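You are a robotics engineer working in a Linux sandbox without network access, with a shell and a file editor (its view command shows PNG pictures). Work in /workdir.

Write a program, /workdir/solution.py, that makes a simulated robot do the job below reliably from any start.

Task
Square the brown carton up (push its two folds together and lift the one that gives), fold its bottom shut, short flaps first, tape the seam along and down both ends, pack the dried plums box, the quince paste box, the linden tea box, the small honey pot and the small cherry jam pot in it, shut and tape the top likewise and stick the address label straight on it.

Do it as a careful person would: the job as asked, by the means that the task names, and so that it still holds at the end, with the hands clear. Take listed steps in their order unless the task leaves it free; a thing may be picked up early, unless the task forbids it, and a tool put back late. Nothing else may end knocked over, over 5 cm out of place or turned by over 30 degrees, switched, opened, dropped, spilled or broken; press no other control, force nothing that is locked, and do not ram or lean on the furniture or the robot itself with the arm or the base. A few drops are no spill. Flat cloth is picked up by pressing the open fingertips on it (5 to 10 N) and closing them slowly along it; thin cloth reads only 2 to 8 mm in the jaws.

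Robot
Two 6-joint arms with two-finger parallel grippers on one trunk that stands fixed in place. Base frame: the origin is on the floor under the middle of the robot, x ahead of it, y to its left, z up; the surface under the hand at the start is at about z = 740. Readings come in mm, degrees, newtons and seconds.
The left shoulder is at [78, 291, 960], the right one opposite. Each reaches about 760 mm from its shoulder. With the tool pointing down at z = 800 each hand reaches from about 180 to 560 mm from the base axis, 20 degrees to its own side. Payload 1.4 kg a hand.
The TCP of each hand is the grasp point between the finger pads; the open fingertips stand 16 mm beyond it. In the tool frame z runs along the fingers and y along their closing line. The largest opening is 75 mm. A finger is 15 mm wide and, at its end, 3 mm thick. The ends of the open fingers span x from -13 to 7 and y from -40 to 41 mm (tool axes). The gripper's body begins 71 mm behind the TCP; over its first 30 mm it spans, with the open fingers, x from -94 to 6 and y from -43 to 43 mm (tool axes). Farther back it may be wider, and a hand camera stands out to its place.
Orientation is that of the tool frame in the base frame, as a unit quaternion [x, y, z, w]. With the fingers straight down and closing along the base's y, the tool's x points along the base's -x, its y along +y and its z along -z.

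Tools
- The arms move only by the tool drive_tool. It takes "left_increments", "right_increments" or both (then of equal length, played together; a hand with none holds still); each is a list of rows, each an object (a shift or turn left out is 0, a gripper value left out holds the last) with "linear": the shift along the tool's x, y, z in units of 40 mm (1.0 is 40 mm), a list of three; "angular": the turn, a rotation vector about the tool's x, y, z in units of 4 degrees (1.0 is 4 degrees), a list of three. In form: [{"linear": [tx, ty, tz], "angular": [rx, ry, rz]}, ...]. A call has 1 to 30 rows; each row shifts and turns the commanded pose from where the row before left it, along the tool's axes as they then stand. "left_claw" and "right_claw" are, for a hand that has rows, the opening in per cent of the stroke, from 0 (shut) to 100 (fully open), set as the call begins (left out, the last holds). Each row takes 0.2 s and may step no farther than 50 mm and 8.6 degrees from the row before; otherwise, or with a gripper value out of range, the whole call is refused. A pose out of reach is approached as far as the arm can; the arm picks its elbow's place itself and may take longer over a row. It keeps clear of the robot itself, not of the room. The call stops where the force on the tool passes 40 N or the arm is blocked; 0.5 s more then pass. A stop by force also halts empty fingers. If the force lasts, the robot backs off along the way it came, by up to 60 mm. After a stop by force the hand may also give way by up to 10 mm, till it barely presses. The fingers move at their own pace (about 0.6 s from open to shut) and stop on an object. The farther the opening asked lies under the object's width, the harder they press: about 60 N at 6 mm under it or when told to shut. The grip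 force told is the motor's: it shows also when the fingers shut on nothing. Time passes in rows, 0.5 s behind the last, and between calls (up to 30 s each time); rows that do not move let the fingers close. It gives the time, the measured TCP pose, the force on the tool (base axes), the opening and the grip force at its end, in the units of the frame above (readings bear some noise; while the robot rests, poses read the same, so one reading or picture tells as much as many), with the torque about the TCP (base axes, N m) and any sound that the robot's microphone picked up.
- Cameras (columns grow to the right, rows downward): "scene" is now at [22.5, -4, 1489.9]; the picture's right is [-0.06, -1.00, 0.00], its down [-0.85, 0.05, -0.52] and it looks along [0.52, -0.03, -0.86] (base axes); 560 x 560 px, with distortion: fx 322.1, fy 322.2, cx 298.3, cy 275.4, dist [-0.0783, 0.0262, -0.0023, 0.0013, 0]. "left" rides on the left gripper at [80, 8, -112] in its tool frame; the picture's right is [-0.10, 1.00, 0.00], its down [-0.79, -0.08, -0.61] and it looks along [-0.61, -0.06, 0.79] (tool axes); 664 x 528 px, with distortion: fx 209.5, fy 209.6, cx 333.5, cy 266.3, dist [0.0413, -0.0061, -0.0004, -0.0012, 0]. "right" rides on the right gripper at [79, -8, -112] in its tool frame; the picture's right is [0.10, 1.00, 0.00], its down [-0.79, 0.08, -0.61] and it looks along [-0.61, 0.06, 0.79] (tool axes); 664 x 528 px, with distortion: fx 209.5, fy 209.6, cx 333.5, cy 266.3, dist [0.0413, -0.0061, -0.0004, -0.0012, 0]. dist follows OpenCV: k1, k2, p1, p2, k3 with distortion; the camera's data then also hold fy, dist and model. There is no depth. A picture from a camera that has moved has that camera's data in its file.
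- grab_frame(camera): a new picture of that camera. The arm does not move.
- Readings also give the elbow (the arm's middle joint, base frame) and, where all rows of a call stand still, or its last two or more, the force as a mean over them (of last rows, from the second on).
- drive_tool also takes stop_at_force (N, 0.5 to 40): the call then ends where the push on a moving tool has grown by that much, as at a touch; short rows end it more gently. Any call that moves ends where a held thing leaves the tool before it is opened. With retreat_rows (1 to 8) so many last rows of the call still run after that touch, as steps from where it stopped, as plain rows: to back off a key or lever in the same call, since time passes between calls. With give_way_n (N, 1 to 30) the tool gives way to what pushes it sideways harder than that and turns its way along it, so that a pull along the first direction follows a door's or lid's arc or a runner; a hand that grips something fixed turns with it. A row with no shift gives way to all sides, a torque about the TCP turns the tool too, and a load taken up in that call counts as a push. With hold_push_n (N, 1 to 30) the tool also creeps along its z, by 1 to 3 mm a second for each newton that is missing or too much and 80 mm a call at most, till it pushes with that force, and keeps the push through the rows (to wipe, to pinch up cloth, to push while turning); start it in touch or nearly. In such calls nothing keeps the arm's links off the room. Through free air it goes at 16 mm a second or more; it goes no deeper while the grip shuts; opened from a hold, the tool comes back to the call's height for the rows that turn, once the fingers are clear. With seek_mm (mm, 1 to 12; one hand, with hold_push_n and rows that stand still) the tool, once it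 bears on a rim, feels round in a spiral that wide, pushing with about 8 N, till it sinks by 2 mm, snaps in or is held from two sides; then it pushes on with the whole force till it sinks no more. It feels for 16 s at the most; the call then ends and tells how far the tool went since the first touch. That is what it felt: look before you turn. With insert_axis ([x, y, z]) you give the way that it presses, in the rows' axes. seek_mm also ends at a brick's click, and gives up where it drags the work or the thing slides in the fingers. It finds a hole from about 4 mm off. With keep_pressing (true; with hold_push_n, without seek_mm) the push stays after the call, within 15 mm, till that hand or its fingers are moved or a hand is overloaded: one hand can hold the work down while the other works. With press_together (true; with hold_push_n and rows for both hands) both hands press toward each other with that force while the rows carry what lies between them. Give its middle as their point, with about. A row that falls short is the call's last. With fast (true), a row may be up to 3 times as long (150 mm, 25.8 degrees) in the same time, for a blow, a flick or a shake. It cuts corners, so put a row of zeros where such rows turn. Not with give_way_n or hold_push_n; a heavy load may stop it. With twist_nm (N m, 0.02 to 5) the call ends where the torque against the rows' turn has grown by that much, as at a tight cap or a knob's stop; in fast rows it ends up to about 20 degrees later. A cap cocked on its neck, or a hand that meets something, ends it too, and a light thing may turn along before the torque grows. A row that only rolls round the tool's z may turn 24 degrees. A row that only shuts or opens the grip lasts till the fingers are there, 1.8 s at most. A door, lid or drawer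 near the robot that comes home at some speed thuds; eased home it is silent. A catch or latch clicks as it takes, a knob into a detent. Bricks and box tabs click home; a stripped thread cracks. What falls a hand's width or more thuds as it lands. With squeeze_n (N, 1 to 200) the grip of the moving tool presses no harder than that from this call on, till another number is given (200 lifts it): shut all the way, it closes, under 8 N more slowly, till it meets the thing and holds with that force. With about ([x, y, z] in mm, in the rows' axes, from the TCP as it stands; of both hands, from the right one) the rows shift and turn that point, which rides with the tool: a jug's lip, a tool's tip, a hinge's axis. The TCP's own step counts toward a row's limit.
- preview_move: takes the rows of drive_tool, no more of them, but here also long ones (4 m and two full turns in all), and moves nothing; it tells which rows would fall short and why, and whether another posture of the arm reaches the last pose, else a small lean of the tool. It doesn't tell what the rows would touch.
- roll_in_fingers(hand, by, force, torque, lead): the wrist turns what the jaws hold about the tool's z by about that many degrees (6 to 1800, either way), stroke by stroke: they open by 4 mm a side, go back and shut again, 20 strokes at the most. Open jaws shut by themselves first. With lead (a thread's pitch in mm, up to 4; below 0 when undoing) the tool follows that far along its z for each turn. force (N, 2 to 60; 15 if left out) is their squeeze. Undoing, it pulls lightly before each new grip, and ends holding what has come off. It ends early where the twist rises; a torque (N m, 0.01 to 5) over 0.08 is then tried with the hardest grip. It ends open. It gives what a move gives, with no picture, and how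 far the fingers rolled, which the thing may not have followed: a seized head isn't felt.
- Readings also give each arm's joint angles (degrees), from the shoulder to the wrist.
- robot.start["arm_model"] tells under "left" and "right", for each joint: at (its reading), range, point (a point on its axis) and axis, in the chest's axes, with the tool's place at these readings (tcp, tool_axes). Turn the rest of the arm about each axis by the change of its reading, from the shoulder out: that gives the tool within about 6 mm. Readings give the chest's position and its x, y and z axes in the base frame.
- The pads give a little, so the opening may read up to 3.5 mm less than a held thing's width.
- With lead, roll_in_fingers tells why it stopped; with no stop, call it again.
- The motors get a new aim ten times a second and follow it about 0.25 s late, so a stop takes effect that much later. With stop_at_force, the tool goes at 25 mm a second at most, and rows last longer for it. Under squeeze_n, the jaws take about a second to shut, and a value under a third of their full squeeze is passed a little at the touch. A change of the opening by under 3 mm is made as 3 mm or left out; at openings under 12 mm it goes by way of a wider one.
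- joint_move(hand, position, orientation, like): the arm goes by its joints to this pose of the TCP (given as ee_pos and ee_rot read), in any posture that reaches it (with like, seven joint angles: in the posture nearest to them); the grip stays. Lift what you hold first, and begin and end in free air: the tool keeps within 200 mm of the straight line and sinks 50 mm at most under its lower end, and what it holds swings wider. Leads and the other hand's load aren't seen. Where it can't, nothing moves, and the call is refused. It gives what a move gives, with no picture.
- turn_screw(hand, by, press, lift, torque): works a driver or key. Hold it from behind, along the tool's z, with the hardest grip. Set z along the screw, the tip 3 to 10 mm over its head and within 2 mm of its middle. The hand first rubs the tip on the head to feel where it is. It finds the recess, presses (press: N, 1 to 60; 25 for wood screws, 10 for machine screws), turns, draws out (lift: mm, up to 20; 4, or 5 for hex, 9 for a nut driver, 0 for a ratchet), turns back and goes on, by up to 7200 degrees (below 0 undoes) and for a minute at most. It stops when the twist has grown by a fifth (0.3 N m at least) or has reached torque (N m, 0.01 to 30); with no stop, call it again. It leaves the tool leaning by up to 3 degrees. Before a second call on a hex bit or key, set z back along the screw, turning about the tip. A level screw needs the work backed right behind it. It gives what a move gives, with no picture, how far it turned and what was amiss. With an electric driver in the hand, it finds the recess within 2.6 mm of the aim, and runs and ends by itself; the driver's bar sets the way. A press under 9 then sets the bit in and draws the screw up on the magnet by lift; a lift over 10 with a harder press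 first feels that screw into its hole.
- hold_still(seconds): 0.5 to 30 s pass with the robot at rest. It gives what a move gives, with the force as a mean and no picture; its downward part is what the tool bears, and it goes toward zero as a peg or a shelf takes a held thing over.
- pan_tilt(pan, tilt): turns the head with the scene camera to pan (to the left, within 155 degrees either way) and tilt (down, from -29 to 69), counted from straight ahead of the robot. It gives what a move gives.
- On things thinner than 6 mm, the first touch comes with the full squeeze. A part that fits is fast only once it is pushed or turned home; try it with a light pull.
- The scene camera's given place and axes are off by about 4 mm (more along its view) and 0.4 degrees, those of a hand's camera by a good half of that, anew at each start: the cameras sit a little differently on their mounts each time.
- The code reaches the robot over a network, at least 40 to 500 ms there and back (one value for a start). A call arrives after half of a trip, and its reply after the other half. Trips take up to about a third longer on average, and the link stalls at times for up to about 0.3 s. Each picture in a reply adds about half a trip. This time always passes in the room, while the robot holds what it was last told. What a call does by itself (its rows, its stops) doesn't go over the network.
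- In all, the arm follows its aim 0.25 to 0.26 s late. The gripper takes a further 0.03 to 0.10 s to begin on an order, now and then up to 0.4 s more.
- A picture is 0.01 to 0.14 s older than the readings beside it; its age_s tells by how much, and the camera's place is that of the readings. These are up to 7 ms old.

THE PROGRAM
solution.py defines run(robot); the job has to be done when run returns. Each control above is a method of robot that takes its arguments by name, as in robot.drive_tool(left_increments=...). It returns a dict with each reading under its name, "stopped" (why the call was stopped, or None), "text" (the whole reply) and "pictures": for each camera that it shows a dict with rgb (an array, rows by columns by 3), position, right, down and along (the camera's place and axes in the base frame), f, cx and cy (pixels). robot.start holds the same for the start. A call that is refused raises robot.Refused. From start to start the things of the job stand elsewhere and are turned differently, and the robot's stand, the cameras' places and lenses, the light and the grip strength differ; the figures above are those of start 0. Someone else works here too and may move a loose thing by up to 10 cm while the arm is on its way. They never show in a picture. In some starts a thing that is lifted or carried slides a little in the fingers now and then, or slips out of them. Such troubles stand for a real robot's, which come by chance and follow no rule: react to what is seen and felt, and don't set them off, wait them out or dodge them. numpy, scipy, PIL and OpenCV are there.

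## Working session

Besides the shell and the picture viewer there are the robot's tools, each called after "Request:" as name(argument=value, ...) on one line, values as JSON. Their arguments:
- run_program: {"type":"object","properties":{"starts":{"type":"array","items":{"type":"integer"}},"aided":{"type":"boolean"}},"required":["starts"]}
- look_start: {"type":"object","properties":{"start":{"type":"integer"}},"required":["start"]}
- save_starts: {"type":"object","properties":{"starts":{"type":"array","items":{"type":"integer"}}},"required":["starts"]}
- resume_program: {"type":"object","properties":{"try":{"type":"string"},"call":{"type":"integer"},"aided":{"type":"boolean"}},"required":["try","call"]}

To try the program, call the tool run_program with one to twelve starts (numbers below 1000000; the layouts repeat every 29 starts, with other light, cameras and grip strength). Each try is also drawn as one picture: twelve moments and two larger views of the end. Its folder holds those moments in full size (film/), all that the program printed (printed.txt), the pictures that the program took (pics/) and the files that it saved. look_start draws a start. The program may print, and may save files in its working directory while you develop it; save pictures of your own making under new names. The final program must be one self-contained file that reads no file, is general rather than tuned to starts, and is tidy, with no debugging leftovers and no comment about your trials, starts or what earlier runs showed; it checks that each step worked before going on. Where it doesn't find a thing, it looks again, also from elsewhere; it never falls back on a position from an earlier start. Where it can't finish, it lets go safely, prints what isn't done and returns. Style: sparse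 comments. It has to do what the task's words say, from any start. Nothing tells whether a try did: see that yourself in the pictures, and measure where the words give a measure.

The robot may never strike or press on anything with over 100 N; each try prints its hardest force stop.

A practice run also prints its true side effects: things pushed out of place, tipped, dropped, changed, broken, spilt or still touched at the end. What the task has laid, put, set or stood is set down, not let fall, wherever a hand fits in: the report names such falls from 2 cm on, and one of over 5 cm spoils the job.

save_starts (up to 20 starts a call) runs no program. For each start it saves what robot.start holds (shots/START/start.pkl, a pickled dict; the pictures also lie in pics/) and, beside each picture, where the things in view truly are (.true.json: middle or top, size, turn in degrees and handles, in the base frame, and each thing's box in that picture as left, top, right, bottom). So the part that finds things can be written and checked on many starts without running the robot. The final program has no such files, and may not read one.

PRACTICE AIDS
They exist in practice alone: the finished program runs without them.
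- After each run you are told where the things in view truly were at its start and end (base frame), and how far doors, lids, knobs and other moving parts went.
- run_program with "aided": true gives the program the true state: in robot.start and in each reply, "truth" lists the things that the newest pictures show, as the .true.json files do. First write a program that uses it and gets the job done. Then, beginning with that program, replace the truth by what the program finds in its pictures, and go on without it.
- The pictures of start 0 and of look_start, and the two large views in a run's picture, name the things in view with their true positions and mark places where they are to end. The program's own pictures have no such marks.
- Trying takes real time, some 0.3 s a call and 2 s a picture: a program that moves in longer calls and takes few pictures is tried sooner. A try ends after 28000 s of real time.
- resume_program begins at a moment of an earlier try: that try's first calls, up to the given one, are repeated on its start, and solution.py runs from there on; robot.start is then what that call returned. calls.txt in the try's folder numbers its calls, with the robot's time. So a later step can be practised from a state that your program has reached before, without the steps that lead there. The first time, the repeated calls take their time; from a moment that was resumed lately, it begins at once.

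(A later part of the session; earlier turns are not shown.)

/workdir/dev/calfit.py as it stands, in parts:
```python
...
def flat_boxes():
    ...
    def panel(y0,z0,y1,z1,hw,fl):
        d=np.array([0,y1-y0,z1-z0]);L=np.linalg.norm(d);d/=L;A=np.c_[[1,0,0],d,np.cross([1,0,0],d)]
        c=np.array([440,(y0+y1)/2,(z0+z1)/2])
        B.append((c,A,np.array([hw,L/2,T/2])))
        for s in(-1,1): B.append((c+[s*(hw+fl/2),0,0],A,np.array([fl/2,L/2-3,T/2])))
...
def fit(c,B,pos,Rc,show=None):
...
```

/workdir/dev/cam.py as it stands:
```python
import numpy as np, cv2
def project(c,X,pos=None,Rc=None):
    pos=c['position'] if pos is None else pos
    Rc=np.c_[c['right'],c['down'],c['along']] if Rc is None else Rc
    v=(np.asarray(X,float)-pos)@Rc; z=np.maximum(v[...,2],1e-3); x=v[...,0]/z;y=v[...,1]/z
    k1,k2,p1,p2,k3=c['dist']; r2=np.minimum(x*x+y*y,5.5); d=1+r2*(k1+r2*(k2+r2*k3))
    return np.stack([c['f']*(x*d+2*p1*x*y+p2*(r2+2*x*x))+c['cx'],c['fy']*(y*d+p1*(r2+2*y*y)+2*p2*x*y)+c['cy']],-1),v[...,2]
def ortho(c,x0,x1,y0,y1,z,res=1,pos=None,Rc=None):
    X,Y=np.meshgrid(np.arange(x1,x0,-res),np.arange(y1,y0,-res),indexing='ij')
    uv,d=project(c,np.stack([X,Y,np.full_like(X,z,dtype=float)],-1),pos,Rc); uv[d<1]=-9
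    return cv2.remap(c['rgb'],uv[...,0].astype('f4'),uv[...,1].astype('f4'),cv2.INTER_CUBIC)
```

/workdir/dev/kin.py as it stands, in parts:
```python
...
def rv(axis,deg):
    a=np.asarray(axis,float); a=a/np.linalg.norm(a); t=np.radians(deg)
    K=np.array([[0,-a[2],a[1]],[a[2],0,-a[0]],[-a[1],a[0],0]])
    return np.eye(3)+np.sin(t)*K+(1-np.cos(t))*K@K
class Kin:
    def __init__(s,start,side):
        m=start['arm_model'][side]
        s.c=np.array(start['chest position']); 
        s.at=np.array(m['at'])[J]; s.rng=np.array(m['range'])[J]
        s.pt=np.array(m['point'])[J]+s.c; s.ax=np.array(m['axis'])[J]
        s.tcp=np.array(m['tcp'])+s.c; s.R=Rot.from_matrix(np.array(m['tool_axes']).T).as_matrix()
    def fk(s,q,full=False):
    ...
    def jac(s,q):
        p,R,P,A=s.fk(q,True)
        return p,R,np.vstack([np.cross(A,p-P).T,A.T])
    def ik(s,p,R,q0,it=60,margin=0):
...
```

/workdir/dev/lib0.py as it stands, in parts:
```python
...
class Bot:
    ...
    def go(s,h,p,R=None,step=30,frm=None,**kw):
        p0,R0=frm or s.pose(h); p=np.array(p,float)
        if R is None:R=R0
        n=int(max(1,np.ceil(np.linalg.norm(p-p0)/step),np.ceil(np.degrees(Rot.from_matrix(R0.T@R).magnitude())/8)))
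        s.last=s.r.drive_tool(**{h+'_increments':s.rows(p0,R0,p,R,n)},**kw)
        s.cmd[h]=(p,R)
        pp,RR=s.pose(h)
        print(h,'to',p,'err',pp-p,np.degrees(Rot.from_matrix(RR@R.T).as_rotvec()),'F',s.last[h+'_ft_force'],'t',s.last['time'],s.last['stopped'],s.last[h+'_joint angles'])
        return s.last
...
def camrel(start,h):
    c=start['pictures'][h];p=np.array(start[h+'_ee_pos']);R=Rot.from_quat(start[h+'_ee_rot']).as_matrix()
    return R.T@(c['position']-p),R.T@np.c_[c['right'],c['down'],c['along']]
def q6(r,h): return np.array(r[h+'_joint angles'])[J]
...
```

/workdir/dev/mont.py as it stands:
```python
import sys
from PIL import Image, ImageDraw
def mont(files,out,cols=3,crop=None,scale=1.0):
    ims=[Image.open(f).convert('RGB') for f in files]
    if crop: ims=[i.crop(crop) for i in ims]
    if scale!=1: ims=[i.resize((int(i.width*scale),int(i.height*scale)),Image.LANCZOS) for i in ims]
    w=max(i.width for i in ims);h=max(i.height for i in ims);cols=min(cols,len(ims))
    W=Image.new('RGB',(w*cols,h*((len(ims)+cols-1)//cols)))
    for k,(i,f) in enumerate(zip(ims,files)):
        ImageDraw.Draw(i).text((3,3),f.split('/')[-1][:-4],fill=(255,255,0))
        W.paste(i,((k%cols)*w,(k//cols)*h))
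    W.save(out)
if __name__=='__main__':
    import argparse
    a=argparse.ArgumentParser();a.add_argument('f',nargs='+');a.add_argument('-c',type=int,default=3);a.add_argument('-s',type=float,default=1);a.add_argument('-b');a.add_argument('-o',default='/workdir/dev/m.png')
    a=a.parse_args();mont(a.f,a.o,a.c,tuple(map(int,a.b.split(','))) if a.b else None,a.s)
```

```bash
cd /workdir; sed -i 's/d=np.array(\[0,y1-y0,z1-z0\])/d=np.array([0.,y1-y0,z1-z0])/' dev/calfit.py; python3 dev/calfit.py runs/005_start12 runs/005_start41
cat > dev/calmodel.py <<'E'
import sys,pickle;sys.path.insert(0,'/workdir/dev')
from lib0 import *
from scipy.optimize import least_squares
np.set_printoptions(precision=2)
for run in sys.argv[1:]:
  st,out=pickle.load(open(run+'/fit.pkl','rb'))
  for h in('left','right'):
    k=Kin(st,h);cp,cR=camrel(st,h);D=[]
    for hh,r,c,pos,Rc,e,n,H,obs in out:
        if hh!=h or e>.5 or n<45: continue
        q=q6(r,h);p,R,Jm=k.jac(q);p0=np.array(r[h+'_ee_pos']);R0=Rot.from_quat(r[h+'_ee_rot']).as_matrix()
        Rt=Rc@cR.T;pt=pos-Rt@cp
        qt,_=k.ik(pt,Rt,q)
        D.append(np.r_[q,qt-q,pt-p0,np.degrees(Rot.from_matrix(Rt@R0.T).as_rotvec()),np.linalg.norm(p-p0)])
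    D=np.array(D);print(run,h,len(D),'\n dq mean',D[:,6:12].mean(0),'sd',D[:,6:12].std(0),'\n dp mean',D[:,12:18].mean(0),'sd',D[:,12:18].std(0),'fk',D[:,18].max())
    if run.endswith('12') and h=='left':
        np.set_printoptions(precision=1);print(D[:,:15]);np.set_printoptions(precision=2)
E
python3 dev/calmodel.py runs/005_start12 runs/005_start41
```

```text
scene [-4.4  2.1 -4.6] [-0.3 -0.  -0.1] 0.12 171
left [-13.7   5.2 -10.2] [-2.5  0.4  4.7] 0.15 116
left [ 5.2 -8.9  2.1] [0.8 2.5 4.8] 0.15 123
left [  2.9 -10.5  -3.4] [-2.4 -1.6  4.6] 0.08 115
left [ -0.5 -11.6  -0.5] [-2.7  1.2  4.4] 0.18 115
left [ 2.5 -8.7  3.5] [-3.8  0.   3.2] 0.09 91
right [-12.5 -10.2  -1.7] [ 1.   5.6 -3.8] 0.12 144
right [-13.7 -10.4   0.8] [ 1.7  1.8 -6.1] 0.11 122
right [-4.9 10.2  6.1] [ 3.   1.  -6.1] 0.14 120
right [-15.2  -9.4  -6.2] [ 4.3 -1.8 -5.5] 0.10 119
right [ 2.  11.7 -0.7] [ 3.5 -3.4 -5.9] 0.09 107
scene [12.4 -7.5 -7.2] [0.3 0.4 0. ] 0.25 86
left [-11.6  -9.3  -0.5] [-2.5  0.9  4.4] 0.19 118
left [-5.1 -5.9  3.2] [-2.4  1.5  4.1] 0.09 131
left [ 2.9 -4.9  1.1] [1.2 1.  5.1] 0.16 146
left [-13.7   8.9  -2.6] [-1.5  0.   4.9] 0.11 116
left [-15.5   7.6  -0.9] [0.2 2.2 4.6] 0.13 127
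right [-15.8 -11.1  -3.9] [ 0.9  5.7 -3.7] 0.10 140
right [-15.6   8.9   4.8] [ 5.   2.8 -3.6] 0.11 92
right [-9.8  6.8  9.2] [-0.   3.  -6.4] 0.12 116
right [ -9.1 -20.1  -0.2] [ 2.9  0.5 -6.6] 0.12 127
right [ 1.4 15.2 -1.4] [ 3.9 -3.6 -5.7] 0.12 104
runs/005_start12 left 30 
 dq mean [ 0.29 -0.38  1.04 -1.02  1.36  5.33] sd [0.29 0.48 0.77 0.55 0.3  0.4 ] 
 dp mean [-0.7  -0.6  -1.52 -1.19  1.28  4.36] sd [4.45 2.41 2.01 1.42 1.66 0.6 ] fk 1.072389988111132
[[ 11.6  32.1  88.8  23.6  46.3 -45.6   0.4  -1.2   2.   -1.5   1.1   5.9  -7.   -2.1  -0.2]
 [ 11.4  18.8 107.1  22.9  38.  -63.9   0.4  -1.2   1.8  -1.4   0.9   5.9  -7.6  -0.1  -1.9]
 [ 36.    7.6 116.5  18.9  65.7 -71.5   0.7  -0.9   1.8  -1.4   1.2   5.8  -7.6   1.8  -4.6]
 [ 30.5   5.5 114.2  22.3  65.9 -60.    0.7  -0.9   1.7  -1.3   1.3   5.7  -7.3   0.5  -3.6]
 [ 51.3  26.7  84.5  46.5  99.9 -56.3   0.6  -0.6   1.7  -1.3   0.9   5.5  -6.9   0.8  -3.7]
 [ 55.5  27.4  70.3  52.2 105.9 -60.4   0.6  -1.2   3.   -2.1   1.1   5.6  -7.    2.3  -5.8]
 [ 59.4  17.9 107.5  36.6  99.8 -94.4   0.2  -0.5   1.8  -1.3   0.8   5.4  -3.    8.1  -4.3]
 [ 25.9  34.2  77.6  43.4  64.2 -65.3   0.4  -1.4   2.4  -1.7   1.3   5.6  -6.8   1.7  -2. ]
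 [ 15.   37.6  75.2  56.8  41.1 -27.3   0.2  -1.    1.4  -1.5   1.3   6.   -2.6  -0.2   0.9]
 [ 32.1  31.4  81.8  38.8  61.9  -2.2   0.6  -0.2   0.5  -0.5   1.6   5.6  -2.7  -3.7  -0. ]
 [ 18.1  40.7  55.   65.7  39.4   9.7   0.   -0.    0.1  -0.6   1.3   5.5   2.   -1.2  -0.3]
 [ 10.3  40.4  62.9  65.5  56.1  33.7  -0.    0.    0.3  -0.7   1.3   5.4   4.2  -0.6  -1.9]
 [ 19.8  36.5  65.3  75.9  67.8  58.2   0.1   0.    0.7  -1.    1.4   5.1   4.7  -0.6  -4.8]
 [ 50.7  58.8  31.9  77.  102.1  44.7   0.3  -0.6   1.7  -1.3   1.6   5.5   1.6  -3.3  -2.6]
 [ 56.   32.4  71.6  52.1 108.5  10.3   0.4  -0.3   1.3  -1.3   1.6   5.5  -2.   -2.5  -3. ]
 [ 55.9  32.1  83.5  44.2 111.8  36.9   0.4   0.1   0.7  -0.9   1.7   5.3  -0.1  -3.3  -2.3]
 [ 60.3  36.5  78.1  43.2 121.6  55.4   0.4   0.    0.6  -0.7   1.7   5.2   1.7  -2.6  -0.6]
 [ 53.3  14.5  89.4  53.8 118.1  61.1   0.3  -0.4   0.9  -0.9   1.7   5.2   2.8  -1.5  -0. ]
 [ 45.5  15.5  89.4  31.2  89.7  69.1   0.2  -0.3   0.8  -0.4   1.8   5.    2.7  -0.2   0.3]
 [ 28.4  15.9  89.5  31.1  66.6  55.3  -0.2   0.1   0.1  -0.2   1.3   5.2   5.6   0.8   0.2]
 [ 24.4  28.6  90.4  29.   58.4  56.1  -0.1   0.2   0.2  -0.4   1.3   5.1   4.4  -0.2  -1.3]
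 [ 34.5  13.7 107.6  14.2  67.1  39.3   0.2   0.1  -0.1   0.1   1.3   5.    1.4  -2.    1. ]
 [ 38.4   0.8 123.3  12.9  72.6  43.5   0.2  -0.2   0.6  -0.7   1.8   5.2   2.3  -0.8  -0.4]
 [ 33.4  -5.5 118.2  24.5  91.7  21.5   0.1   0.5  -0.   -0.6   0.9   5.2   2.5  -3.9   0.1]
 [ 41.6   8.9 117.8  14.7 104.5 -11.1   0.8  -0.3   1.4  -1.9   1.7   5.6  -3.6  -3.3  -2.9]
 [ 46.5   4.1 112.5  23.4  95.5 -15.5   0.8  -0.5   1.4  -1.4   1.8   5.6  -4.7  -2.   -2.8]
 [ 58.8  21.5 115.6   1.8 140.9   7.4  -0.    0.1   0.8  -2.1   0.8   4.1   1.2  -2.2  -1.3]
 [ 46.1   3.9 113.3  14.   96.7  67.3   0.2  -0.4   0.8  -0.6   1.6   4.9   2.4   0.2   1.1]
 [ 24.5   8.9 126.4  16.9  70.7  79.5  -0.4   0.2   0.4  -0.7   1.3   4.7   7.    2.9  -1.8]
 [ 61.3  18.4 102.2  12.8 129.5  74.5   0.3  -0.2   0.4  -0.4   1.3   4.8   1.4  -0.8   3. ]]
runs/005_start12 right 30 
 dq mean [-0.42 -1.39  1.49  0.12  0.32  6.24] sd [0.91 1.   1.32 1.22 0.3  1.33] 
 dp mean [-5.02 -4.46  2.2   1.58  1.42 -5.57] sd [2.53 4.12 1.52 1.99 2.66 1.01] fk 0.8580620101866697
runs/005_start41 left 30 
 dq mean [ 0.15 -1.48  2.45 -1.    1.25  5.11] sd [0.58 0.56 1.06 0.6  0.4  0.49] 
 dp mean [-4.67  3.58 -1.14 -1.15  1.29  4.35] sd [2.29 3.28 1.36 1.4  1.54 0.6 ] fk 0.994553895739421
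runs/005_start41 right 30 
 dq mean [-0.21 -1.69  1.91  0.07  0.23  6.51] sd [0.99 0.89 1.26 1.2  0.3  1.39] 
 dp mean [-7.29 -3.8   2.13  1.74  1.52 -5.64] sd [3.83 6.61 2.37 2.03 2.68 1.08] fk 0.8598684729321544
```

```bash
cd /workdir; cat > dev/calmodel2.py <<'E'
import sys,pickle;sys.path.insert(0,'/workdir/dev')
from lib0 import *
np.set_printoptions(precision=2)
def sk(v): return np.array([[0,-v[2],v[1]],[v[2],0,-v[0]],[-v[1],v[0],0]])
def data(run,h):
    st,out=pickle.load(open(run+'/fit.pkl','rb'));k=Kin(st,h);D=[]
    for hh,r,c,pos,Rc,e,n,H,obs in out:
        if hh!=h or e>.5 or n<45: continue
        q=q6(r,h);p,R,P,A=k.fk(q,True);R0=np.c_[c['right'],c['down'],c['along']];c0=c['position']
        y=np.r_[pos-c0,Rot.from_matrix(Rc@R0.T).as_rotvec()*200]
        Jc=np.vstack([np.cross(A,c0-P).T,A.T*200])*np.pi/180
        # link frames
        Rs=[np.eye(3)]
        for i in range(6): Rs.append(Rs[-1]@rv(k.ax[i],q[i]-[0,0,90,0,90,0][i]))
        ms=[(P[1]*.5+P[2]*.5,1.2,2),(P[2]*.5+P[3]*.5,1.,3),(P[4],.45,4),(P[5],.4,5),(p+R@[-40,0,-100],.75,6)]
        tau=np.array([sum(np.cross(x-P[i],[0,0,-9.81*m])@A[i] for x,m,l in ms if l>i)/1000 for i in range(6)])
        D.append(dict(q=q,y=y,Jc=Jc,R=R,R0=R0,c0=c0,P=P,A=A,tau=tau,H=H,p=p))
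    return D
def feats(d,opts):
    F=[];S=[]
    def add(M,s): F.append(M);S.extend(np.broadcast_to(s,M.shape[1]))
    Jc=d['Jc'];Z=np.zeros((3,3))
    add(Jc,5)
    if 'm' in opts: add(np.block([[d['R'],Z],[Z,d['R']*200*np.pi/180]]),[3,3,3,.3,.3,.3])
    if 'M' in opts: add(np.block([[d['R'],Z],[Z,d['R']*200*np.pi/180]]),[10,10,10,3,3,3])
    if 'b' in opts: add(np.block([[np.eye(3),-sk(d['c0']-[60,0,920])*np.pi/180],[Z,np.eye(3)*200*np.pi/180]]),[3,3,3,.5,.5,.5])
    if 'g' in opts: add(Jc*d['tau'],.5)
    if 's' in opts: add(Jc*np.tanh(d['tau']*10),.5)
    if 'l' in opts: add(Jc*np.radians(d['q']-[30,20,90,40,90,0]),1)
    if 'e' in opts: add(Jc*np.sin(np.radians(d['q'])),1);add(Jc*np.cos(np.radians(d['q'])),1)
    if 'E' in opts: add(Jc*np.sin(2*np.radians(d['q'])),1);add(Jc*np.cos(2*np.radians(d['q'])),1)
    if 'k' in opts:
        for i in range(5):
            v=d['P'][i+1]-d['P'][i];add(np.r_[v/np.linalg.norm(v),0,0,0][:,None],2)
    return np.hstack(F),np.array(S)
if __name__=='__main__':
 for run in sys.argv[1:]:
  for h in('left','right'):
    D=data(run,h);print(run,h)
    for opts in['','m','M','mb','mg','ms','ml','me','mE','mk','mbgl','mbgleE']:
        Fs=[feats(d,opts) for d in D];S=Fs[0][1];F=np.vstack([f for f,_ in Fs]);y=np.hstack([d['y'] for d in D])
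        x=np.linalg.solve(F.T@F+np.diag(.5/S**2),F.T@y);r=(y-F@x).reshape(-1,6)
        print('  %-8s'%opts,'res pos %.2f rot %.2f'%(np.sqrt((r[:,:3]**2).sum(1).mean()),np.sqrt((r[:,3:]**2).sum(1).mean())/3.49),x if opts in('','m','ml','mg') else '')
E
python3 dev/calmodel2.py runs/005_start12 runs/005_start41
```

```text
runs/005_start12 left
           res pos 2.76 rot 0.48 [ 0.16 -0.19  0.98 -1.06  1.23  5.48]
  m        res pos 1.90 rot 0.30 [ 0.07 -0.24  1.23 -1.04  1.12  5.24 -1.81 -1.91  0.04 -0.05 -0.39  0.03]
  M        res pos 1.90 rot 0.30 
  mb       res pos 1.47 rot 0.27 
  mg       res pos 1.84 rot 0.30 [ 0.07 -0.31  0.04 -0.77  1.1   5.24 -1.88 -1.96  0.07 -0.05 -0.4   0.03  0.    0.01  0.2  -0.29  0.26  0.13]
  ms       res pos 1.87 rot 0.31 
  ml       res pos 1.66 rot 0.29 [-0.01 -0.42  1.34 -1.    1.12  5.26 -1.79 -1.92  1.12 -0.05 -0.34  0.04  0.44 -0.32 -0.44 -0.15  0.02 -0.1 ]
  me       res pos 1.64 rot 0.29 
  mE       res pos 1.65 rot 0.29 
  mk       res pos 1.70 rot 0.30 
  mbgl     res pos 1.35 rot 0.23 
  mbgleE   res pos 1.31 rot 0.23 
runs/005_start12 right
           res pos 6.43 rot 0.49 [-0.35 -1.24  1.33 -0.39  0.3   6.42]
  m        res pos 3.21 rot 0.36 [-0.16 -0.45  1.43 -1.34  0.25  6.73  2.28 -1.47 -7.69  0.06  0.09  0.09]
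  M        res pos 3.20 rot 0.36 
  mb       res pos 1.60 rot 0.32 
  mg       res pos 2.81 rot 0.38 [-0.15 -1.41  0.51 -1.21  0.29  6.75  2.43 -1.49 -6.62  0.02 -0.02  0.09  0.    0.1   0.15  0.21  0.59  0.15]
  ms       res pos 3.19 rot 0.32 
  ml       res pos 2.41 rot 0.38 [-0.15 -0.73  1.71 -1.09  0.31  6.76  2.17 -1.74 -6.5   0.    0.01  0.09  0.34 -0.22 -1.06 -0.88 -0.23 -0.07]
  me       res pos 2.40 rot 0.38 
  mE       res pos 2.39 rot 0.39 
  mk       res pos 2.22 rot 0.35 
  mbgl     res pos 1.42 rot 0.25 
  mbgleE   res pos 1.34 rot 0.24 
runs/005_start41 left
           res pos 4.29 rot 0.33 [ 0.18 -1.5   2.38 -1.07  1.18  5.16]
  m        res pos 2.32 rot 0.32 [ 0.18 -0.52  1.74 -1.36  1.22  5.11  2.85 -0.17 -5.36  0.05 -0.11 -0.03]
  M        res pos 2.32 rot 0.32 
  mb       res pos 1.72 rot 0.27 
  mg       res pos 2.24 rot 0.32 [ 0.17 -0.9   0.6  -1.09  1.2   5.1   2.8  -0.25 -5.2   0.06 -0.12 -0.03  0.    0.04  0.19 -0.26  0.2   0.2 ]
  ms       res pos 2.30 rot 0.32 
  ml       res pos 1.97 rot 0.29 [ 0.06 -0.8   1.92 -1.3   1.23  5.13  2.9  -0.24 -3.83  0.06 -0.04 -0.03  0.62 -0.27 -0.64 -0.28  0.11 -0.11]
  me       res pos 1.94 rot 0.29 
  mE       res pos 1.96 rot 0.30 
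  mk       res pos 1.90 rot 0.31 
  mbgl     res pos 1.67 rot 0.24 
  mbgleE   res pos 1.64 rot 0.24 
runs/005_start41 right
           res pos 7.04 rot 0.54 [-0.17 -1.6   1.74 -0.45  0.2   6.97]
  m        res pos 2.98 rot 0.37 [-0.12 -0.58  1.57 -1.45  0.26  6.99  4.13  0.98 -8.1  -0.29  0.23 -0.02]
  M        res pos 2.98 rot 0.37 
  mb       res pos 1.69 rot 0.35 
  mg       res pos 2.57 rot 0.38 [-0.11 -1.62  1.16 -1.34  0.3   6.99  4.28  0.97 -6.97 -0.33  0.14 -0.01  0.    0.11  0.06  0.26  0.53  0.18]
  ms       res pos 2.94 rot 0.35 
  ml       res pos 2.23 rot 0.37 [-0.13 -0.89  1.75 -1.15  0.31  6.99  4.2   0.74 -6.53 -0.33  0.21 -0.    0.46  0.07 -0.83 -0.78 -0.15 -0.09]
  me       res pos 2.20 rot 0.37 
  mE       res pos 2.19 rot 0.38 
  mk       res pos 2.01 rot 0.36 
  mbgl     res pos 1.58 rot 0.28 
  mbgleE   res pos 1.44 rot 0.29 
```

```bash
cd /workdir; python3 - <<'E'
import sys,pickle;sys.path.insert(0,'/workdir/dev')
from lib0 import *
np.set_printoptions(precision=2)
for run in('runs/005_start12','runs/005_start41'):
  st,log=pickle.load(open(run+'/cal.pkl','rb'))
  for h in('left','right'):
    k=Kin(st,h);L=[];T=[]
    for hh,r,c,q in log:
        if hh!=h: continue
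        qq=q6(r,h);p,R,Jm=k.jac(qq)
        T.append(Jm[:3].T@r[h+'_ft_force']/1000+Jm[3:].T@r[h+'_moment']);L.append(np.radians(qq-q))
    L=np.array(L);T=np.array(T)
    print(h,'kp',(L*T).sum(0)/(L*L).sum(0),'corr',np.array([np.corrcoef(L[:,i],T[:,i])[0,1] for i in range(6)]),'lag',np.degrees(np.percentile(abs(L),70,axis=0)))
print(log[5][1]['text'][:600])
E
```

```text
left kp [-39.77 -16.77 122.52 -26.78  -0.19  -0.26] corr [-0.22 -0.39  0.93 -0.33 -0.02 -0.  ] lag [0.26 0.97 0.73 0.8  0.86 0.62]
right kp [  4.57 -29.32 112.95 -26.47   6.25   5.89] corr [ 0.02 -0.68  0.92 -0.3   0.56  0.38] lag [0.25 0.91 0.74 0.72 0.86 0.62]
left kp [ -5.64 -19.59 112.66 -36.53   3.31   7.68] corr [-0.04 -0.41  0.89 -0.44  0.22  0.43] lag [0.2  1.04 0.83 0.82 0.81 0.64]
right kp [ -3.39 -11.18 102.38 -20.42   5.89   5.25] corr [-0.02 -0.25  0.91 -0.26  0.59  0.42] lag [0.23 0.86 0.72 0.73 0.92 0.63]
time: 18.0
left_ee_pos: [398.6, 65.1, 920.1]
left_ee_rot: [0.385, 0.852, 0.028, 0.353]
left_ft_force: [-0.4, -0.2, 1.8]
left_mean force: [0.07, -0.06, 1.34]
left_moment: [0.05, 0.11, -0.08]
left_gripper_width: 75.0
left_finger_force: 0.1
left_joint angles: [41.8, 8.8, 0.0, 116.7, 15.1, 104.4, -12.0]
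left_elbow: [105.0, 259.9, 1221.2]
right_ee_pos: [280.9, -480.6, 958.8]
right_ee_rot: [0.004, 1.0, 0.002, -0.003]
right_ft_force: [4.0, -2.1, 0.4]
right_mean force: [3.05, -2.31, 1.17]
right_moment: [-0.02, 0.05, -0.04]
right_gripper_width: 75.0
right_finger_force: 0.0
right_joint angles: [-34.3, 1
```

```bash
mkdir -p /workdir/src; cd /workdir; cat > src/a_core.py <<'E'
import itertools

import cv2
import numpy as np
from scipy import ndimage
from scipy.spatial.transform import Rotation

TABLE = 740.0
X, Y, Z = np.eye(3)
SIDES = ('left', 'right')
SIGN = {'left': 1, 'right': -1}
JOINTS = [0, 1, 3, 4, 5, 6]
STIFFNESS = np.array([80., 80, 80, 10, 10, 10])          # N m per radian
DEADBAND = np.array([.22, .9, .72, .7, .8, .58])         # degrees that friction holds a joint back


class Trouble(Exception):
    pass


# ---------------------------------------------------------------- geometry

def unit(v):
    return np.asarray(v, float) / np.linalg.norm(v)


def turn(axis, degrees):
    x, y, z = unit(axis)
    c, s = np.cos(np.radians(degrees)), np.sin(np.radians(degrees))
    k = 1 - c
    return np.array([[c + x * x * k, x * y * k - z * s, x * z * k + y * s],
                     [x * y * k + z * s, c + y * y * k, y * z * k - x * s],
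                     [x * z * k - y * s, y * z * k + x * s, c + z * z * k]])


def frame(place=(0, 0, 0), axes=np.eye(3)):
    pose = np.eye(4)
    pose[:3, :3], pose[:3, 3] = axes, place
    return pose


def apply(pose, points):
    return np.asarray(points, float) @ pose[:3, :3].T + pose[:3, 3]


def inverse(pose):
    return frame(-pose[:3, :3].T @ pose[:3, 3], pose[:3, :3].T)


def swing(point, axis, degrees):
    axes = turn(axis, degrees)
    return frame(point - axes @ np.asarray(point, float), axes)


def nudge(pose, step):
    """The pose shifted by step[:3] mm and turned in place by step[3:] degrees, in base axes."""
    return frame(pose[:3, 3] + step[:3], cv2.Rodrigues(np.radians(step[3:]))[0] @ pose[:3, :3])


def gap(a, b):
    """The step that nudges pose a to pose b."""
    spin = Rotation.from_matrix(b[:3, :3] @ a[:3, :3].T).as_rotvec(degrees=True)
    return np.r_[b[:3, 3] - a[:3, 3], spin]


def pointing(along, closing):
    """Tool axes with the fingers along one direction, closing along another."""
    z = unit(along)
    y = unit(closing - z * (z @ closing))
    return np.c_[np.cross(y, z), y, z]


def line(a, b, mm=10., degrees=None):
    step = gap(a, b)
    count = max(1, np.linalg.norm(step[:3]) / mm, np.linalg.norm(step[3:]) / (degrees or min(7, mm / 3)))
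    return [nudge(a, step * t) for t in np.linspace(0, 1, int(np.ceil(count)) + 1)[1:]]


def route(poses, mm=10., degrees=None):
    return [p for a, b in zip(poses, poses[1:]) for p in line(a, b, mm, degrees)]


def wrap(degrees, period=360.):
    return (degrees + period / 2) % period - period / 2


def heading(v):
    return np.degrees(np.arctan2(v[1], v[0]))


def level(degrees):
    return np.array([np.cos(np.radians(degrees)), np.sin(np.radians(degrees)), 0])


DOWN = pointing(-Z, Y)


# ---------------------------------------------------------------- arms

class Arm:
    """One arm. Poses and joint angles are true ones unless they are called read or sent."""

    def __init__(self, start, side):
        model = start['arm_model'][side]
        chest = frame(start['chest position'], Rotation.from_matrix(np.array(start['chest axes']).T).as_matrix())
        self.side = side
        self.zero = np.array(model['at'])[JOINTS]
        self.limits = np.array(model['range'])[JOINTS] + [2, -2]
        self.limits[2, 0] = 22
        self.points = apply(chest, np.array(model['point'])[JOINTS])
        self.axes = np.array([unit(chest[:3, :3] @ a) for a in np.array(model['axis'])[JOINTS]])
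        self.tool = chest @ frame(model['tcp'], Rotation.from_matrix(np.array(model['tool_axes']).T).as_matrix())
        self.offset = np.zeros(6)
        self.read(start)
        self.lens = inverse(self.read_pose) @ camera_pose(start['pictures'][side])
        self.reset()

    def read(self, reply):
        self.read_pose = frame(reply[self.side + '_ee_pos'], Rotation.from_quat(reply[self.side + '_ee_rot']).as_matrix())
        self.read_q = np.array(reply[self.side + '_joint angles'])[JOINTS]
        self.width = reply[self.side + '_gripper_width']

    def reset(self):
        self.sent, self.sent_q = self.read_pose, self.read_q
        self.aim, self.rub, self.lead = self.q, np.zeros(6), np.zeros(6)

    @property
    def q(self):
        return self.read_q + self.offset

    @property
    def pose(self):
        return self.forward(self.q) @ inverse(self.forward(self.read_q)) @ self.read_pose

    @property
    def goal(self):
        return self.forward(self.aim)

    def links(self, q):
        axes, place, points, directions = np.eye(3), np.zeros(3), [], []
        for point, axis, angle in zip(self.points, self.axes, q - self.zero):
            points.append(axes @ point + place)
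            directions.append(axes @ axis)
            axes = axes @ turn(axis, angle)
            place = points[-1] - axes @ point
        return frame(place, axes) @ self.tool, np.array(points), np.array(directions)

    def forward(self, q):
        return self.links(q)[0]

    def jacobian(self, q, point=None):
        pose, points, directions = self.links(q)
        point = pose[:3, 3] if point is None else point
        return pose, np.vstack([np.cross(directions, point - points).T, directions.T])

    def solve(self, pose, seed=None):
        """Joint angles for a pose, or None where it is out of reach."""
        if seed is None:
            wrist = apply(pose, [-44, 0, -166]) - self.points[0]
            seed = np.array([heading(wrist) * self.axes[0, 2], 35, 85, 40, 90, 0])
        q, weight = np.array(seed, float), np.array([1, 1, 1, 150, 150, 150.])
        low, high = self.limits.T + self.offset
        for _ in range(40):
            now, jacobian = self.jacobian(q)
            miss = gap(now, pose) * weight * np.r_[1, 1, 1, [np.pi / 180] * 3]
            if np.linalg.norm(miss) < .05:
                return q
            jacobian *= weight[:, None]
            step = np.degrees(np.linalg.solve(jacobian.T @ jacobian + 9 * np.eye(6), jacobian.T @ miss))
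            moved = np.clip(q + step * min(1, 30 / np.abs(step).max()), low, high)
            if np.abs(moved - q).max() < .003:
                break
            q = moved
        return q if np.linalg.norm(miss) < .5 else None

    def follow(self, poses, seed=None):
        path = []
        for pose in poses:
            seed = self.solve(pose, seed)
            if seed is None:
                return None
            path.append(seed)
        return path

    def give(self, q, force, point=None):
        """How far the command has to lead the joints to push with this force."""
        return np.degrees(self.jacobian(q, point)[1][:3].T @ force / 1000 / STIFFNESS)

    def rows(self, path, leads):
        """Rows for a joint path; the command runs ahead of each joint by its friction."""
        rows = []
        for q, lead in zip(path, leads):
            self.rub = np.clip(self.rub + (q - self.aim) / .15, -1, 1)
            self.aim, self.lead = q, lead
            low, high = (self.limits + [-1.5, 1.5]).T
            self.sent_q = np.clip(q - self.offset + lead + self.rub * DEADBAND, low, high)
            steps = []
            for pose in line(self.sent, self.forward(self.sent_q), 48, 8.4):
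                step = gap(self.sent, pose).reshape(2, 3) @ self.sent[:3, :3]
                steps.append({'linear': (step[0] / 40).tolist(), 'angular': (step[1] / 4).tolist()})
                self.sent = pose
            rows.append(steps)
        return rows


def camera_pose(picture):
    axes = np.c_[picture['right'], picture['down'], picture['along']]
    return frame(picture['position'], Rotation.from_matrix(axes).as_matrix())
E
cat > dev/rig0.py <<'E'
import sys; sys.path[:0]=['/workdir/src','/workdir/dev']
from a_core import *
import pickle
np.set_printoptions(precision=1,suppress=True,linewidth=190)
LOG=open('log.txt','w') if __name__!='__main__' else None
def log(*a): print(*a,file=LOG,flush=True)
CAL={'left':([0.07,-0.24,1.23,-1.04,1.12,5.24],[-1.8,-1.9,0,-0.05,-0.39,0.03]),'right':([-0.16,-0.6,1.43,-1.2,0.25,6.6],[2.3,-1.5,-4,0.06,0.09,0.09])}
class Rig:
    def __init__(s,robot):
        s.robot=robot; s.last=robot.start; s.n=0; s.shots=[]
        if 'arm_model' not in robot.start or 'left' not in robot.start.get('pictures',{}):
            st=pickle.load(open('/workdir/shots/12/start.pkl','rb'))
        else: st=robot.start
        s.arms={h:Arm(st,h) for h in SIDES}
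        for h,a in s.arms.items():
            a.offset=np.array(CAL[h][0]); m=np.array(CAL[h][1]); a.lens=nudge(a.lens,m); a.read(robot.start); a.reset()
        s.left,s.right=s.arms['left'],s.arms['right']
    def take(s,r):
        s.last=r; s.n+=1
        for a in s.arms.values(): a.read(r)
        return r
    def drive(s,paths,leads={},rest=2,**kw):
        n=max(len(p) for p in paths.values())+rest; rows={}
        for h,p in paths.items():
            a=s.arms[h]; l=list(leads.get(h,[a.lead]*len(p)))
            rows[h]=a.rows(list(p)+[p[-1]]*(n-len(p)),l+[l[-1]]*(n-len(l)))
        flat={h:[] for h in paths}
        for i in range(n):
            m=max(len(r[i]) for r in rows.values())
            for h in paths: flat[h]+=rows[h][i]+[{}]*(m-len(rows[h][i]))
        n=len(flat[h]); k=int(np.ceil(n/np.ceil(n/30)))
        for i in range(0,n,k):
            r=s.take(s.robot.drive_tool(**{h+'_increments':f[i:i+k] for h,f in flat.items()},**kw))
            extra=[l for l in r['text'].split('\n') if not l.startswith(('left_','right_','time','chest','head','left joints','right joints'))]
            if extra: log('   TEXT',extra)
            if r['stopped']:
                log('   STOPPED',r['stopped'])
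                for h in paths: s.arms[h].reset()
                return False
        return True
    def go(s,h,*poses,mm=15,deg=None,rest=2,quiet=False,**kw):
        a=s.arms[h]; p=a.follow(route([a.goal,*poses],mm,deg),a.aim)
        if p is None: raise Trouble('out of reach %s %s'%(h,poses[-1][:3,3]))
        ok=s.drive({h:p},rest=rest,**kw)
        if not quiet: s.rep(h)
        return ok
    def both(s,L,R,rest=2,**kw):
        ps={h:s.arms[h].follow(p,s.arms[h].aim) for h,p in(('left',L),('right',R))}
        for h in SIDES:
            if ps[h] is None: raise Trouble('out of reach '+h)
        ok=s.drive(ps,rest=rest,**kw); s.rep('left'); s.rep('right'); return ok
    def jgo(s,h,pose,deg=5,**kw):
        a=s.arms[h]; q=a.solve(pose)
        if q is None: raise Trouble('out of reach %s %s'%(h,pose[:3,3]))
        n=int(np.abs(q-a.aim).max()/deg)+1
        s.drive({h:list(np.linspace(a.aim,q,n+1)[1:])},**kw); s.rep(h)
    def rep(s,h):
        a=s.arms[h]; log(s.n,h,'at',a.pose[:3,3],'err',gap(a.goal,a.pose),'lag',a.sent_q-a.read_q,'q',a.q.round(),'F',s.last[h+'_ft_force'],'w',a.width)
    def grip(s,h,pct,**kw):
        s.take(s.robot.drive_tool(**{h+'_increments':[{}],h+'_claw':pct},**kw)); log(s.n,h,'grip',s.arms[h].width,s.last[h+'_finger_force'])
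    def settle(s,h,n=2):
        a=s.arms[h]
        for i in range(n):
            e=a.aim-a.q
            move=abs(e)>.15; a.rub=np.where(move,np.sign(e),a.rub)
            lag=a.sent_q-a.read_q; was=np.sign(lag-a.lead)
            lead=a.lead+np.where(move&(was==np.sign(e)),e,0)
            s.drive({h:[a.aim]},{h:[lead]},rest=1)
        s.rep(h)
    def look(s,c):
        g=s.robot.grab_frame(camera=c); s.n+=1; p=g['pictures'][c]
        T=camera_pose(p) if c=='scene' else s.arms[c].pose@s.arms[c].lens
        s.shots.append((c,p,T,{h:(a.pose,a.width) for h,a in s.arms.items()},g.get('truth')))
        pickle.dump(s.shots[-1],open('shot%02d.pkl'%(len(s.shots)-1),'wb'))
        s.truth={t['name']:t for t in g.get('truth') or []}
        return p
    def carton(s):
        s.look('scene'); o=[]
        for n,t in s.truth.items():
            if 'wall' in n or 'flap' in n: o.append('%s=%.0f'%(''.join(w[0] for w in n.split()[2:]) if 'wall' in n else n.split()[2][:2]+'_'+n.split()[3][0],t['now']))
            if n=='brown carton': o.append('C %s yaw %s tilt %s'%(t['centre'],t['yaw'],t['tilt']))
            if n=='brown carton inside': o.append('I %s'%(t['top']))
        log('   shot',len(s.shots)-1,' '.join(o))
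def P(x,y,z,yaw=0,pitch=0,roll=0):
    """yaw: heading of the lean; pitch: lean of the fingers from straight down toward that heading; roll about the fingers"""
    return frame([x,y,z],turn(Z,yaw)@turn(Y,-pitch)@DOWN@turn(Z,roll))
E
cat > solution.py <<'E'
import sys; sys.path.insert(0,'/workdir/dev')
from rig0 import *
def run(robot):
    b=Rig(robot)
    b.go('left',P(300,330,960),mm=25)
    b.go('right',P(385,-356,850,15),mm=25); b.settle('right'); b.look('right')
    b.go('right',P(385,-356,768,15),mm=8); b.settle('right'); b.look('right')
    b.grip('right',0); b.rep('right')
    b.go('right',P(385,-356,900,15),mm=8); b.look('right'); b.settle('right',3); b.look('scene')
    b.go('right',P(330,-130,900,65),mm=15); b.settle('right',2); b.look('scene'); log(b.truth.get('red tape gun'))
    for p in[P(400,190,930,-70,10),P(420,130,900,-70,30),P(470,100,960,-50,0,70),P(370,60,985,-60,-10,-30),P(330,130,850,-40,35)]:
        try: b.jgo('left',p); b.look('left')
        except Trouble as e: log(e)
    b.go('left',P(300,330,960),mm=25)
    b.go('right',P(330,-130,960,65),P(330,-130,960,65)@frame(axes=turn(X,80)),mm=15); b.settle('right',2); b.look('scene'); b.look('right'); log(b.truth.get('red tape gun'))
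E
```

```text
(no output)
```

Request:
run_program(starts=[12], aided=true)

```text
start 12: the program ran to its end; ended at 57 s after 32 calls; force stops 0; side effects: sk tape gun is still touched; picture: runs/006_start12/film.png
truly, at the start (base frame, mm): brown carton middle [440.0, 25.0, 742.0], turned -90.0 degrees; dried plums box middle [327.0, 244.0, 758.0], turned 77.0 degrees; brown carton inside top [395.0, 25.0, 818.0], turned -90.0 degrees; quince paste box middle [357.0, 420.0, 754.0], turned -6.0 degrees; linden tea box middle [530.0, 435.0, 760.0], turned -176.0 degrees; small honey pot middle [483.0, -488.0, 761.0], turned 83.0 degrees; small cherry jam pot middle [563.0, -473.0, 761.0], turned 130.0 degrees; address label middle [550.0, 240.0, 815.0], turned -90.0 degrees; red tape gun middle [456.0, -341.0, 769.0], turned 2.0 degrees; brown carton left bottom flap middle [355.0, 60.0, 748.0], turned to 0.0 degrees (shut 90.0, open 0.0); brown carton front bottom flap middle [351.0, 25.0, 742.0], turned to 0.0 degrees (shut 90.0, open 0.0); brown carton left wall middle [440.0, 60.0, 748.0], turned to 2.0 degrees (shut 90.0, open 0.0); brown carton right bottom flap middle [355.0, -160.0, 744.0], turned to -0.0 degrees (shut 90.0, open 0.0); brown carton left top flap middle [525.0, 60.0, 748.0], turned to 0.0 degrees (shut 90.0, open 0.0); brown carton back bottom flap middle [351.0, -125.0, 751.0], turned to 0.0 degrees (shut 90.0, open 0.0); label feeder middle [576.0, 240.0, 777.0], turned -90.0 degrees
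truly, at the end (base frame, mm): brown carton middle [440.0, 25.0, 742.0], turned -90.0 degrees; dried plums box middle [327.0, 244.0, 758.0], turned 77.0 degrees; brown carton inside top [395.0, 25.0, 818.0], turned -90.0 degrees; quince paste box middle [357.0, 420.0, 754.0], turned -6.0 degrees; linden tea box middle [530.0, 435.0, 760.0], turned -176.0 degrees; small honey pot middle [483.0, -488.0, 761.0], turned 83.0 degrees; small cherry jam pot middle [563.0, -473.0, 761.0], turned 130.0 degrees; address label middle [550.0, 240.0, 815.0], turned -90.0 degrees; red tape gun middle [356.0, -67.0, 948.0], turned 64.0 degrees; brown carton back bottom flap middle [351.0, -125.0, 751.0], turned to 0.0 degrees (shut 90.0, open 0.0); brown carton right bottom flap middle [355.0, -160.0, 744.0], turned to -0.0 degrees (shut 90.0, open 0.0); brown carton back wall middle [440.0, -125.0, 751.0], turned to 178.0 degrees (shut 90.0, open 0.0); brown carton front bottom flap middle [351.0, 25.0, 742.0], turned to 0.0 degrees (shut 90.0, open 0.0); brown carton left bottom flap middle [355.0, 60.0, 748.0], turned to 0.0 degrees (shut 90.0, open 0.0); brown carton back top flap middle [529.0, -125.0, 751.0], turned to 0.0 degrees (shut 90.0, open 0.0); brown carton left wall middle [440.0, 60.0, 748.0], turned to 2.0 degrees (shut 90.0, open 0.0)
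truly, parts that move: brown carton left bottom flap turns from 90 (shut) to 0 (open) degrees: 0 at the start, 0 to 0 on the way, 0 at the end; brown carton front bottom flap turns from 90 (shut) to 0 (open) degrees: 0 at the start, 0 to 0 on the way, 0 at the end; brown carton left wall turns from 90 (shut) to 0 (open) degrees: 2 at the start, 2 to 2 on the way, 2 at the end; brown carton right bottom flap turns from 90 (shut) to 0 (open) degrees: -0 at the start, -0 to -0 on the way, -0 at the end; brown carton left top flap turns from 90 (shut) to 0 (open) degrees: 0 at the start, 0 to 0 on the way, 0 at the end; brown carton back bottom flap turns from 90 (shut) to 0 (open) degrees: 0 at the start, 0 to 0 on the way, 0 at the end; brown carton right wall turns from 90 (shut) to 0 (open) degrees: 2 at the start, 2 to 2 on the way, 2 at the end; brown carton back wall turns from 90 (shut) to 0 (open) degrees: 178 at the start, 178 to 178 on the way, 178 at the end
```

```bash
cd /workdir; R=$(ls -d runs/* | tail -1); cat $R/log.txt | cut -c1-260; python3 dev/mont.py $(ls $R/pics/*.png | grep -v 000_) -c 4 -s .72
```

```text
1 left at [299.4 329.1 958.8] err [-0.6 -0.9 -1.2 -0.5  0.   0. ] lag [-0.1  0.9  0.5 -0.5 -0.3 -0.6] q [ -6.   3. 106.  71.  90.  -6.] F [-0.1, -1.5, 2.0] w 75.1
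2 right at [ 386.1 -354.5  849.4] err [ 1.1  1.5 -0.6  0.3 -0.2 -0.1] lag [ 0.2  0.9 -0.7 -0.5 -0.4 -0.8] q [ -7.  27. 101.  52.  90. -22.] F [-5.2, 1.3, 0.2] w 75.1
4 right at [ 384.2 -355.6  850.2] err [-0.8  0.4  0.2  0.1  0.2  0.1] lag [ 0.2  0.9 -0.7  0.4  0.8  0.4] q [ -7.  27. 101.  52.  90. -22.] F [-5.5, 0.3, 0.3] w 75.1
6 right at [ 384.8 -355.8  767.5] err [-0.2  0.2 -0.5 -0.1 -0.2  0.1] lag [ 0.2  1.   0.5 -0.4  0.8  0.4] q [ -7.  37. 108.  36.  90. -22.] F [1.1, -0.4, 1.6] w 75.1
8 right at [ 387.1 -356.8  768.6] err [ 2.1 -0.8  0.6 -0.3 -0.2  0.1] lag [ 0.2  0.7 -0.2 -0.7  0.6  0.4] q [ -7.  37. 107.  36.  90. -22.] F [-5.4, 0.0, 1.6] w 75.1
10 right grip 21.8 60.2
10 right at [ 390.9 -357.3  768.7] err [ 5.9 -1.3  0.7 -0.5 -0.7 -0.1] lag [ 0.2  0.6  0.2 -0.5  0.5  0.2] q [ -7.  37. 107.  36.  90. -22.] F [-3.1, -0.7, 1.1] w 21.8
11 right at [ 375.  -357.3  887.6] err [-10.   -1.3 -12.4  -0.7   3.6   0.1] lag [ 0.2 -2.8 -1.5 -0.  -0.3  0.2] q [ -7.  26.  95.  63.  91. -22.] F [0.8, 0.0, -6.6] w 21.8
15 right at [ 384.3 -356.4  900. ] err [-0.7 -0.4 -0.   0.1 -0.  -0.3] lag [-0.1 -2.7 -0.2  0.  -0.1  0.1] q [ -7.  23.  95.  62.  90. -22.] F [7.7, -0.8, -3.7] w 21.8
17 right at [ 330.  -131.8  904.2] err [ 0.  -1.8  4.2  0.3 -0.7  0.4] lag [ 0.3 -0.  -1.9 -0.1 -0.3 -0.3] q [ 36.  20.  99.  61.  90. -30.] F [-4.5, -2.7, -5.0] w 21.8
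19 right at [ 331.  -130.   900.2] err [ 1.  -0.   0.2  0.2 -0.   0.2] lag [ 0.4 -2.  -0.1 -1.6 -1.6  1. ] q [ 36.  21.  98.  61.  90. -29.] F [2.0, 0.9, -3.3] w 21.8
{'name': 'red tape gun', 'centre': [342.0, -64.0, 900.0], 'size': [307.0, 125.0, 58.0], 'yaw': 65.0, 'tilt': 1, 'foot_top_z': [868.0, 933.0], 'handles': [[319.0, -156.0, 902.0]]}
21 left at [399.1 188.9 929.3] err [-0.9 -1.1 -0.7 -0.2  0.2  0.1] lag [ 0.2  0.8 -0.7 -0.7 -0.5 -0.8] q [ 20.  20.  92.  62.  82. -50.] F [-4.7, 1.0, -1.0] w 75.1
23 left at [420.5 130.5 896.6] err [ 0.5  0.5 -3.4  0.2  0.8  0.2] lag [ 0.4 -1.8  1.3 -1.1 -0.7  0.4] q [ 20.  19. 103.  39.  68. -45.] F [5.9, -1.2, 0.8] w 75.1
out of reach left [470. 100. 960.]
out of reach left [370.  60. 985.]
25 left at [330.2 131.7 848.5] err [ 0.2  1.7 -1.5  0.4  0.   0.5] lag [ 0.3 -1.2  0.7 -0.7  0.3  0.5] q [ 30.  -0. 141.   5.  85.  -8.] F [3.9, -0.5, 0.0] w 75.1
27 left at [297.8 330.2 959. ] err [-2.2  0.2 -1.  -0.   0.6  0.1] lag [-0.1  0.8 -0.9  0.5  0.8 -0.4] q [ -6.   3. 106.  71.  90.  -6.] F [-3.6, -0.7, -1.6] w 75.1
28 right at [ 329.5 -126.9  945. ] err [ -0.5   3.1 -15.    1.2   5.8   0.9] lag [ 0.5 -0.4  0.2 -2.4  5.6  0.5] q [ 63.  18. 123.  31. 164. -10.] F [0.1, 0.4, -1.0] w 21.8
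30 right at [ 331.  -127.9  965.6] err [ 1.   2.1  5.6 -0.3 -0.3 -0.2] lag [ 0.5 -2.3 -0.9 -2.   5.6  0.8] q [ 63.  17. 122.  33. 170.  -8.] F [0.9, -0.2, -6.0] w 21.8
{'name': 'red tape gun', 'centre': [356.0, -67.0, 948.0], 'size': [307.0, 125.0, 58.0], 'yaw': 64.0, 'tilt': 80, 'foot_top_z': [880.0, 1015.0], 'handles': [[317.0, -152.0, 966.0]]}
```

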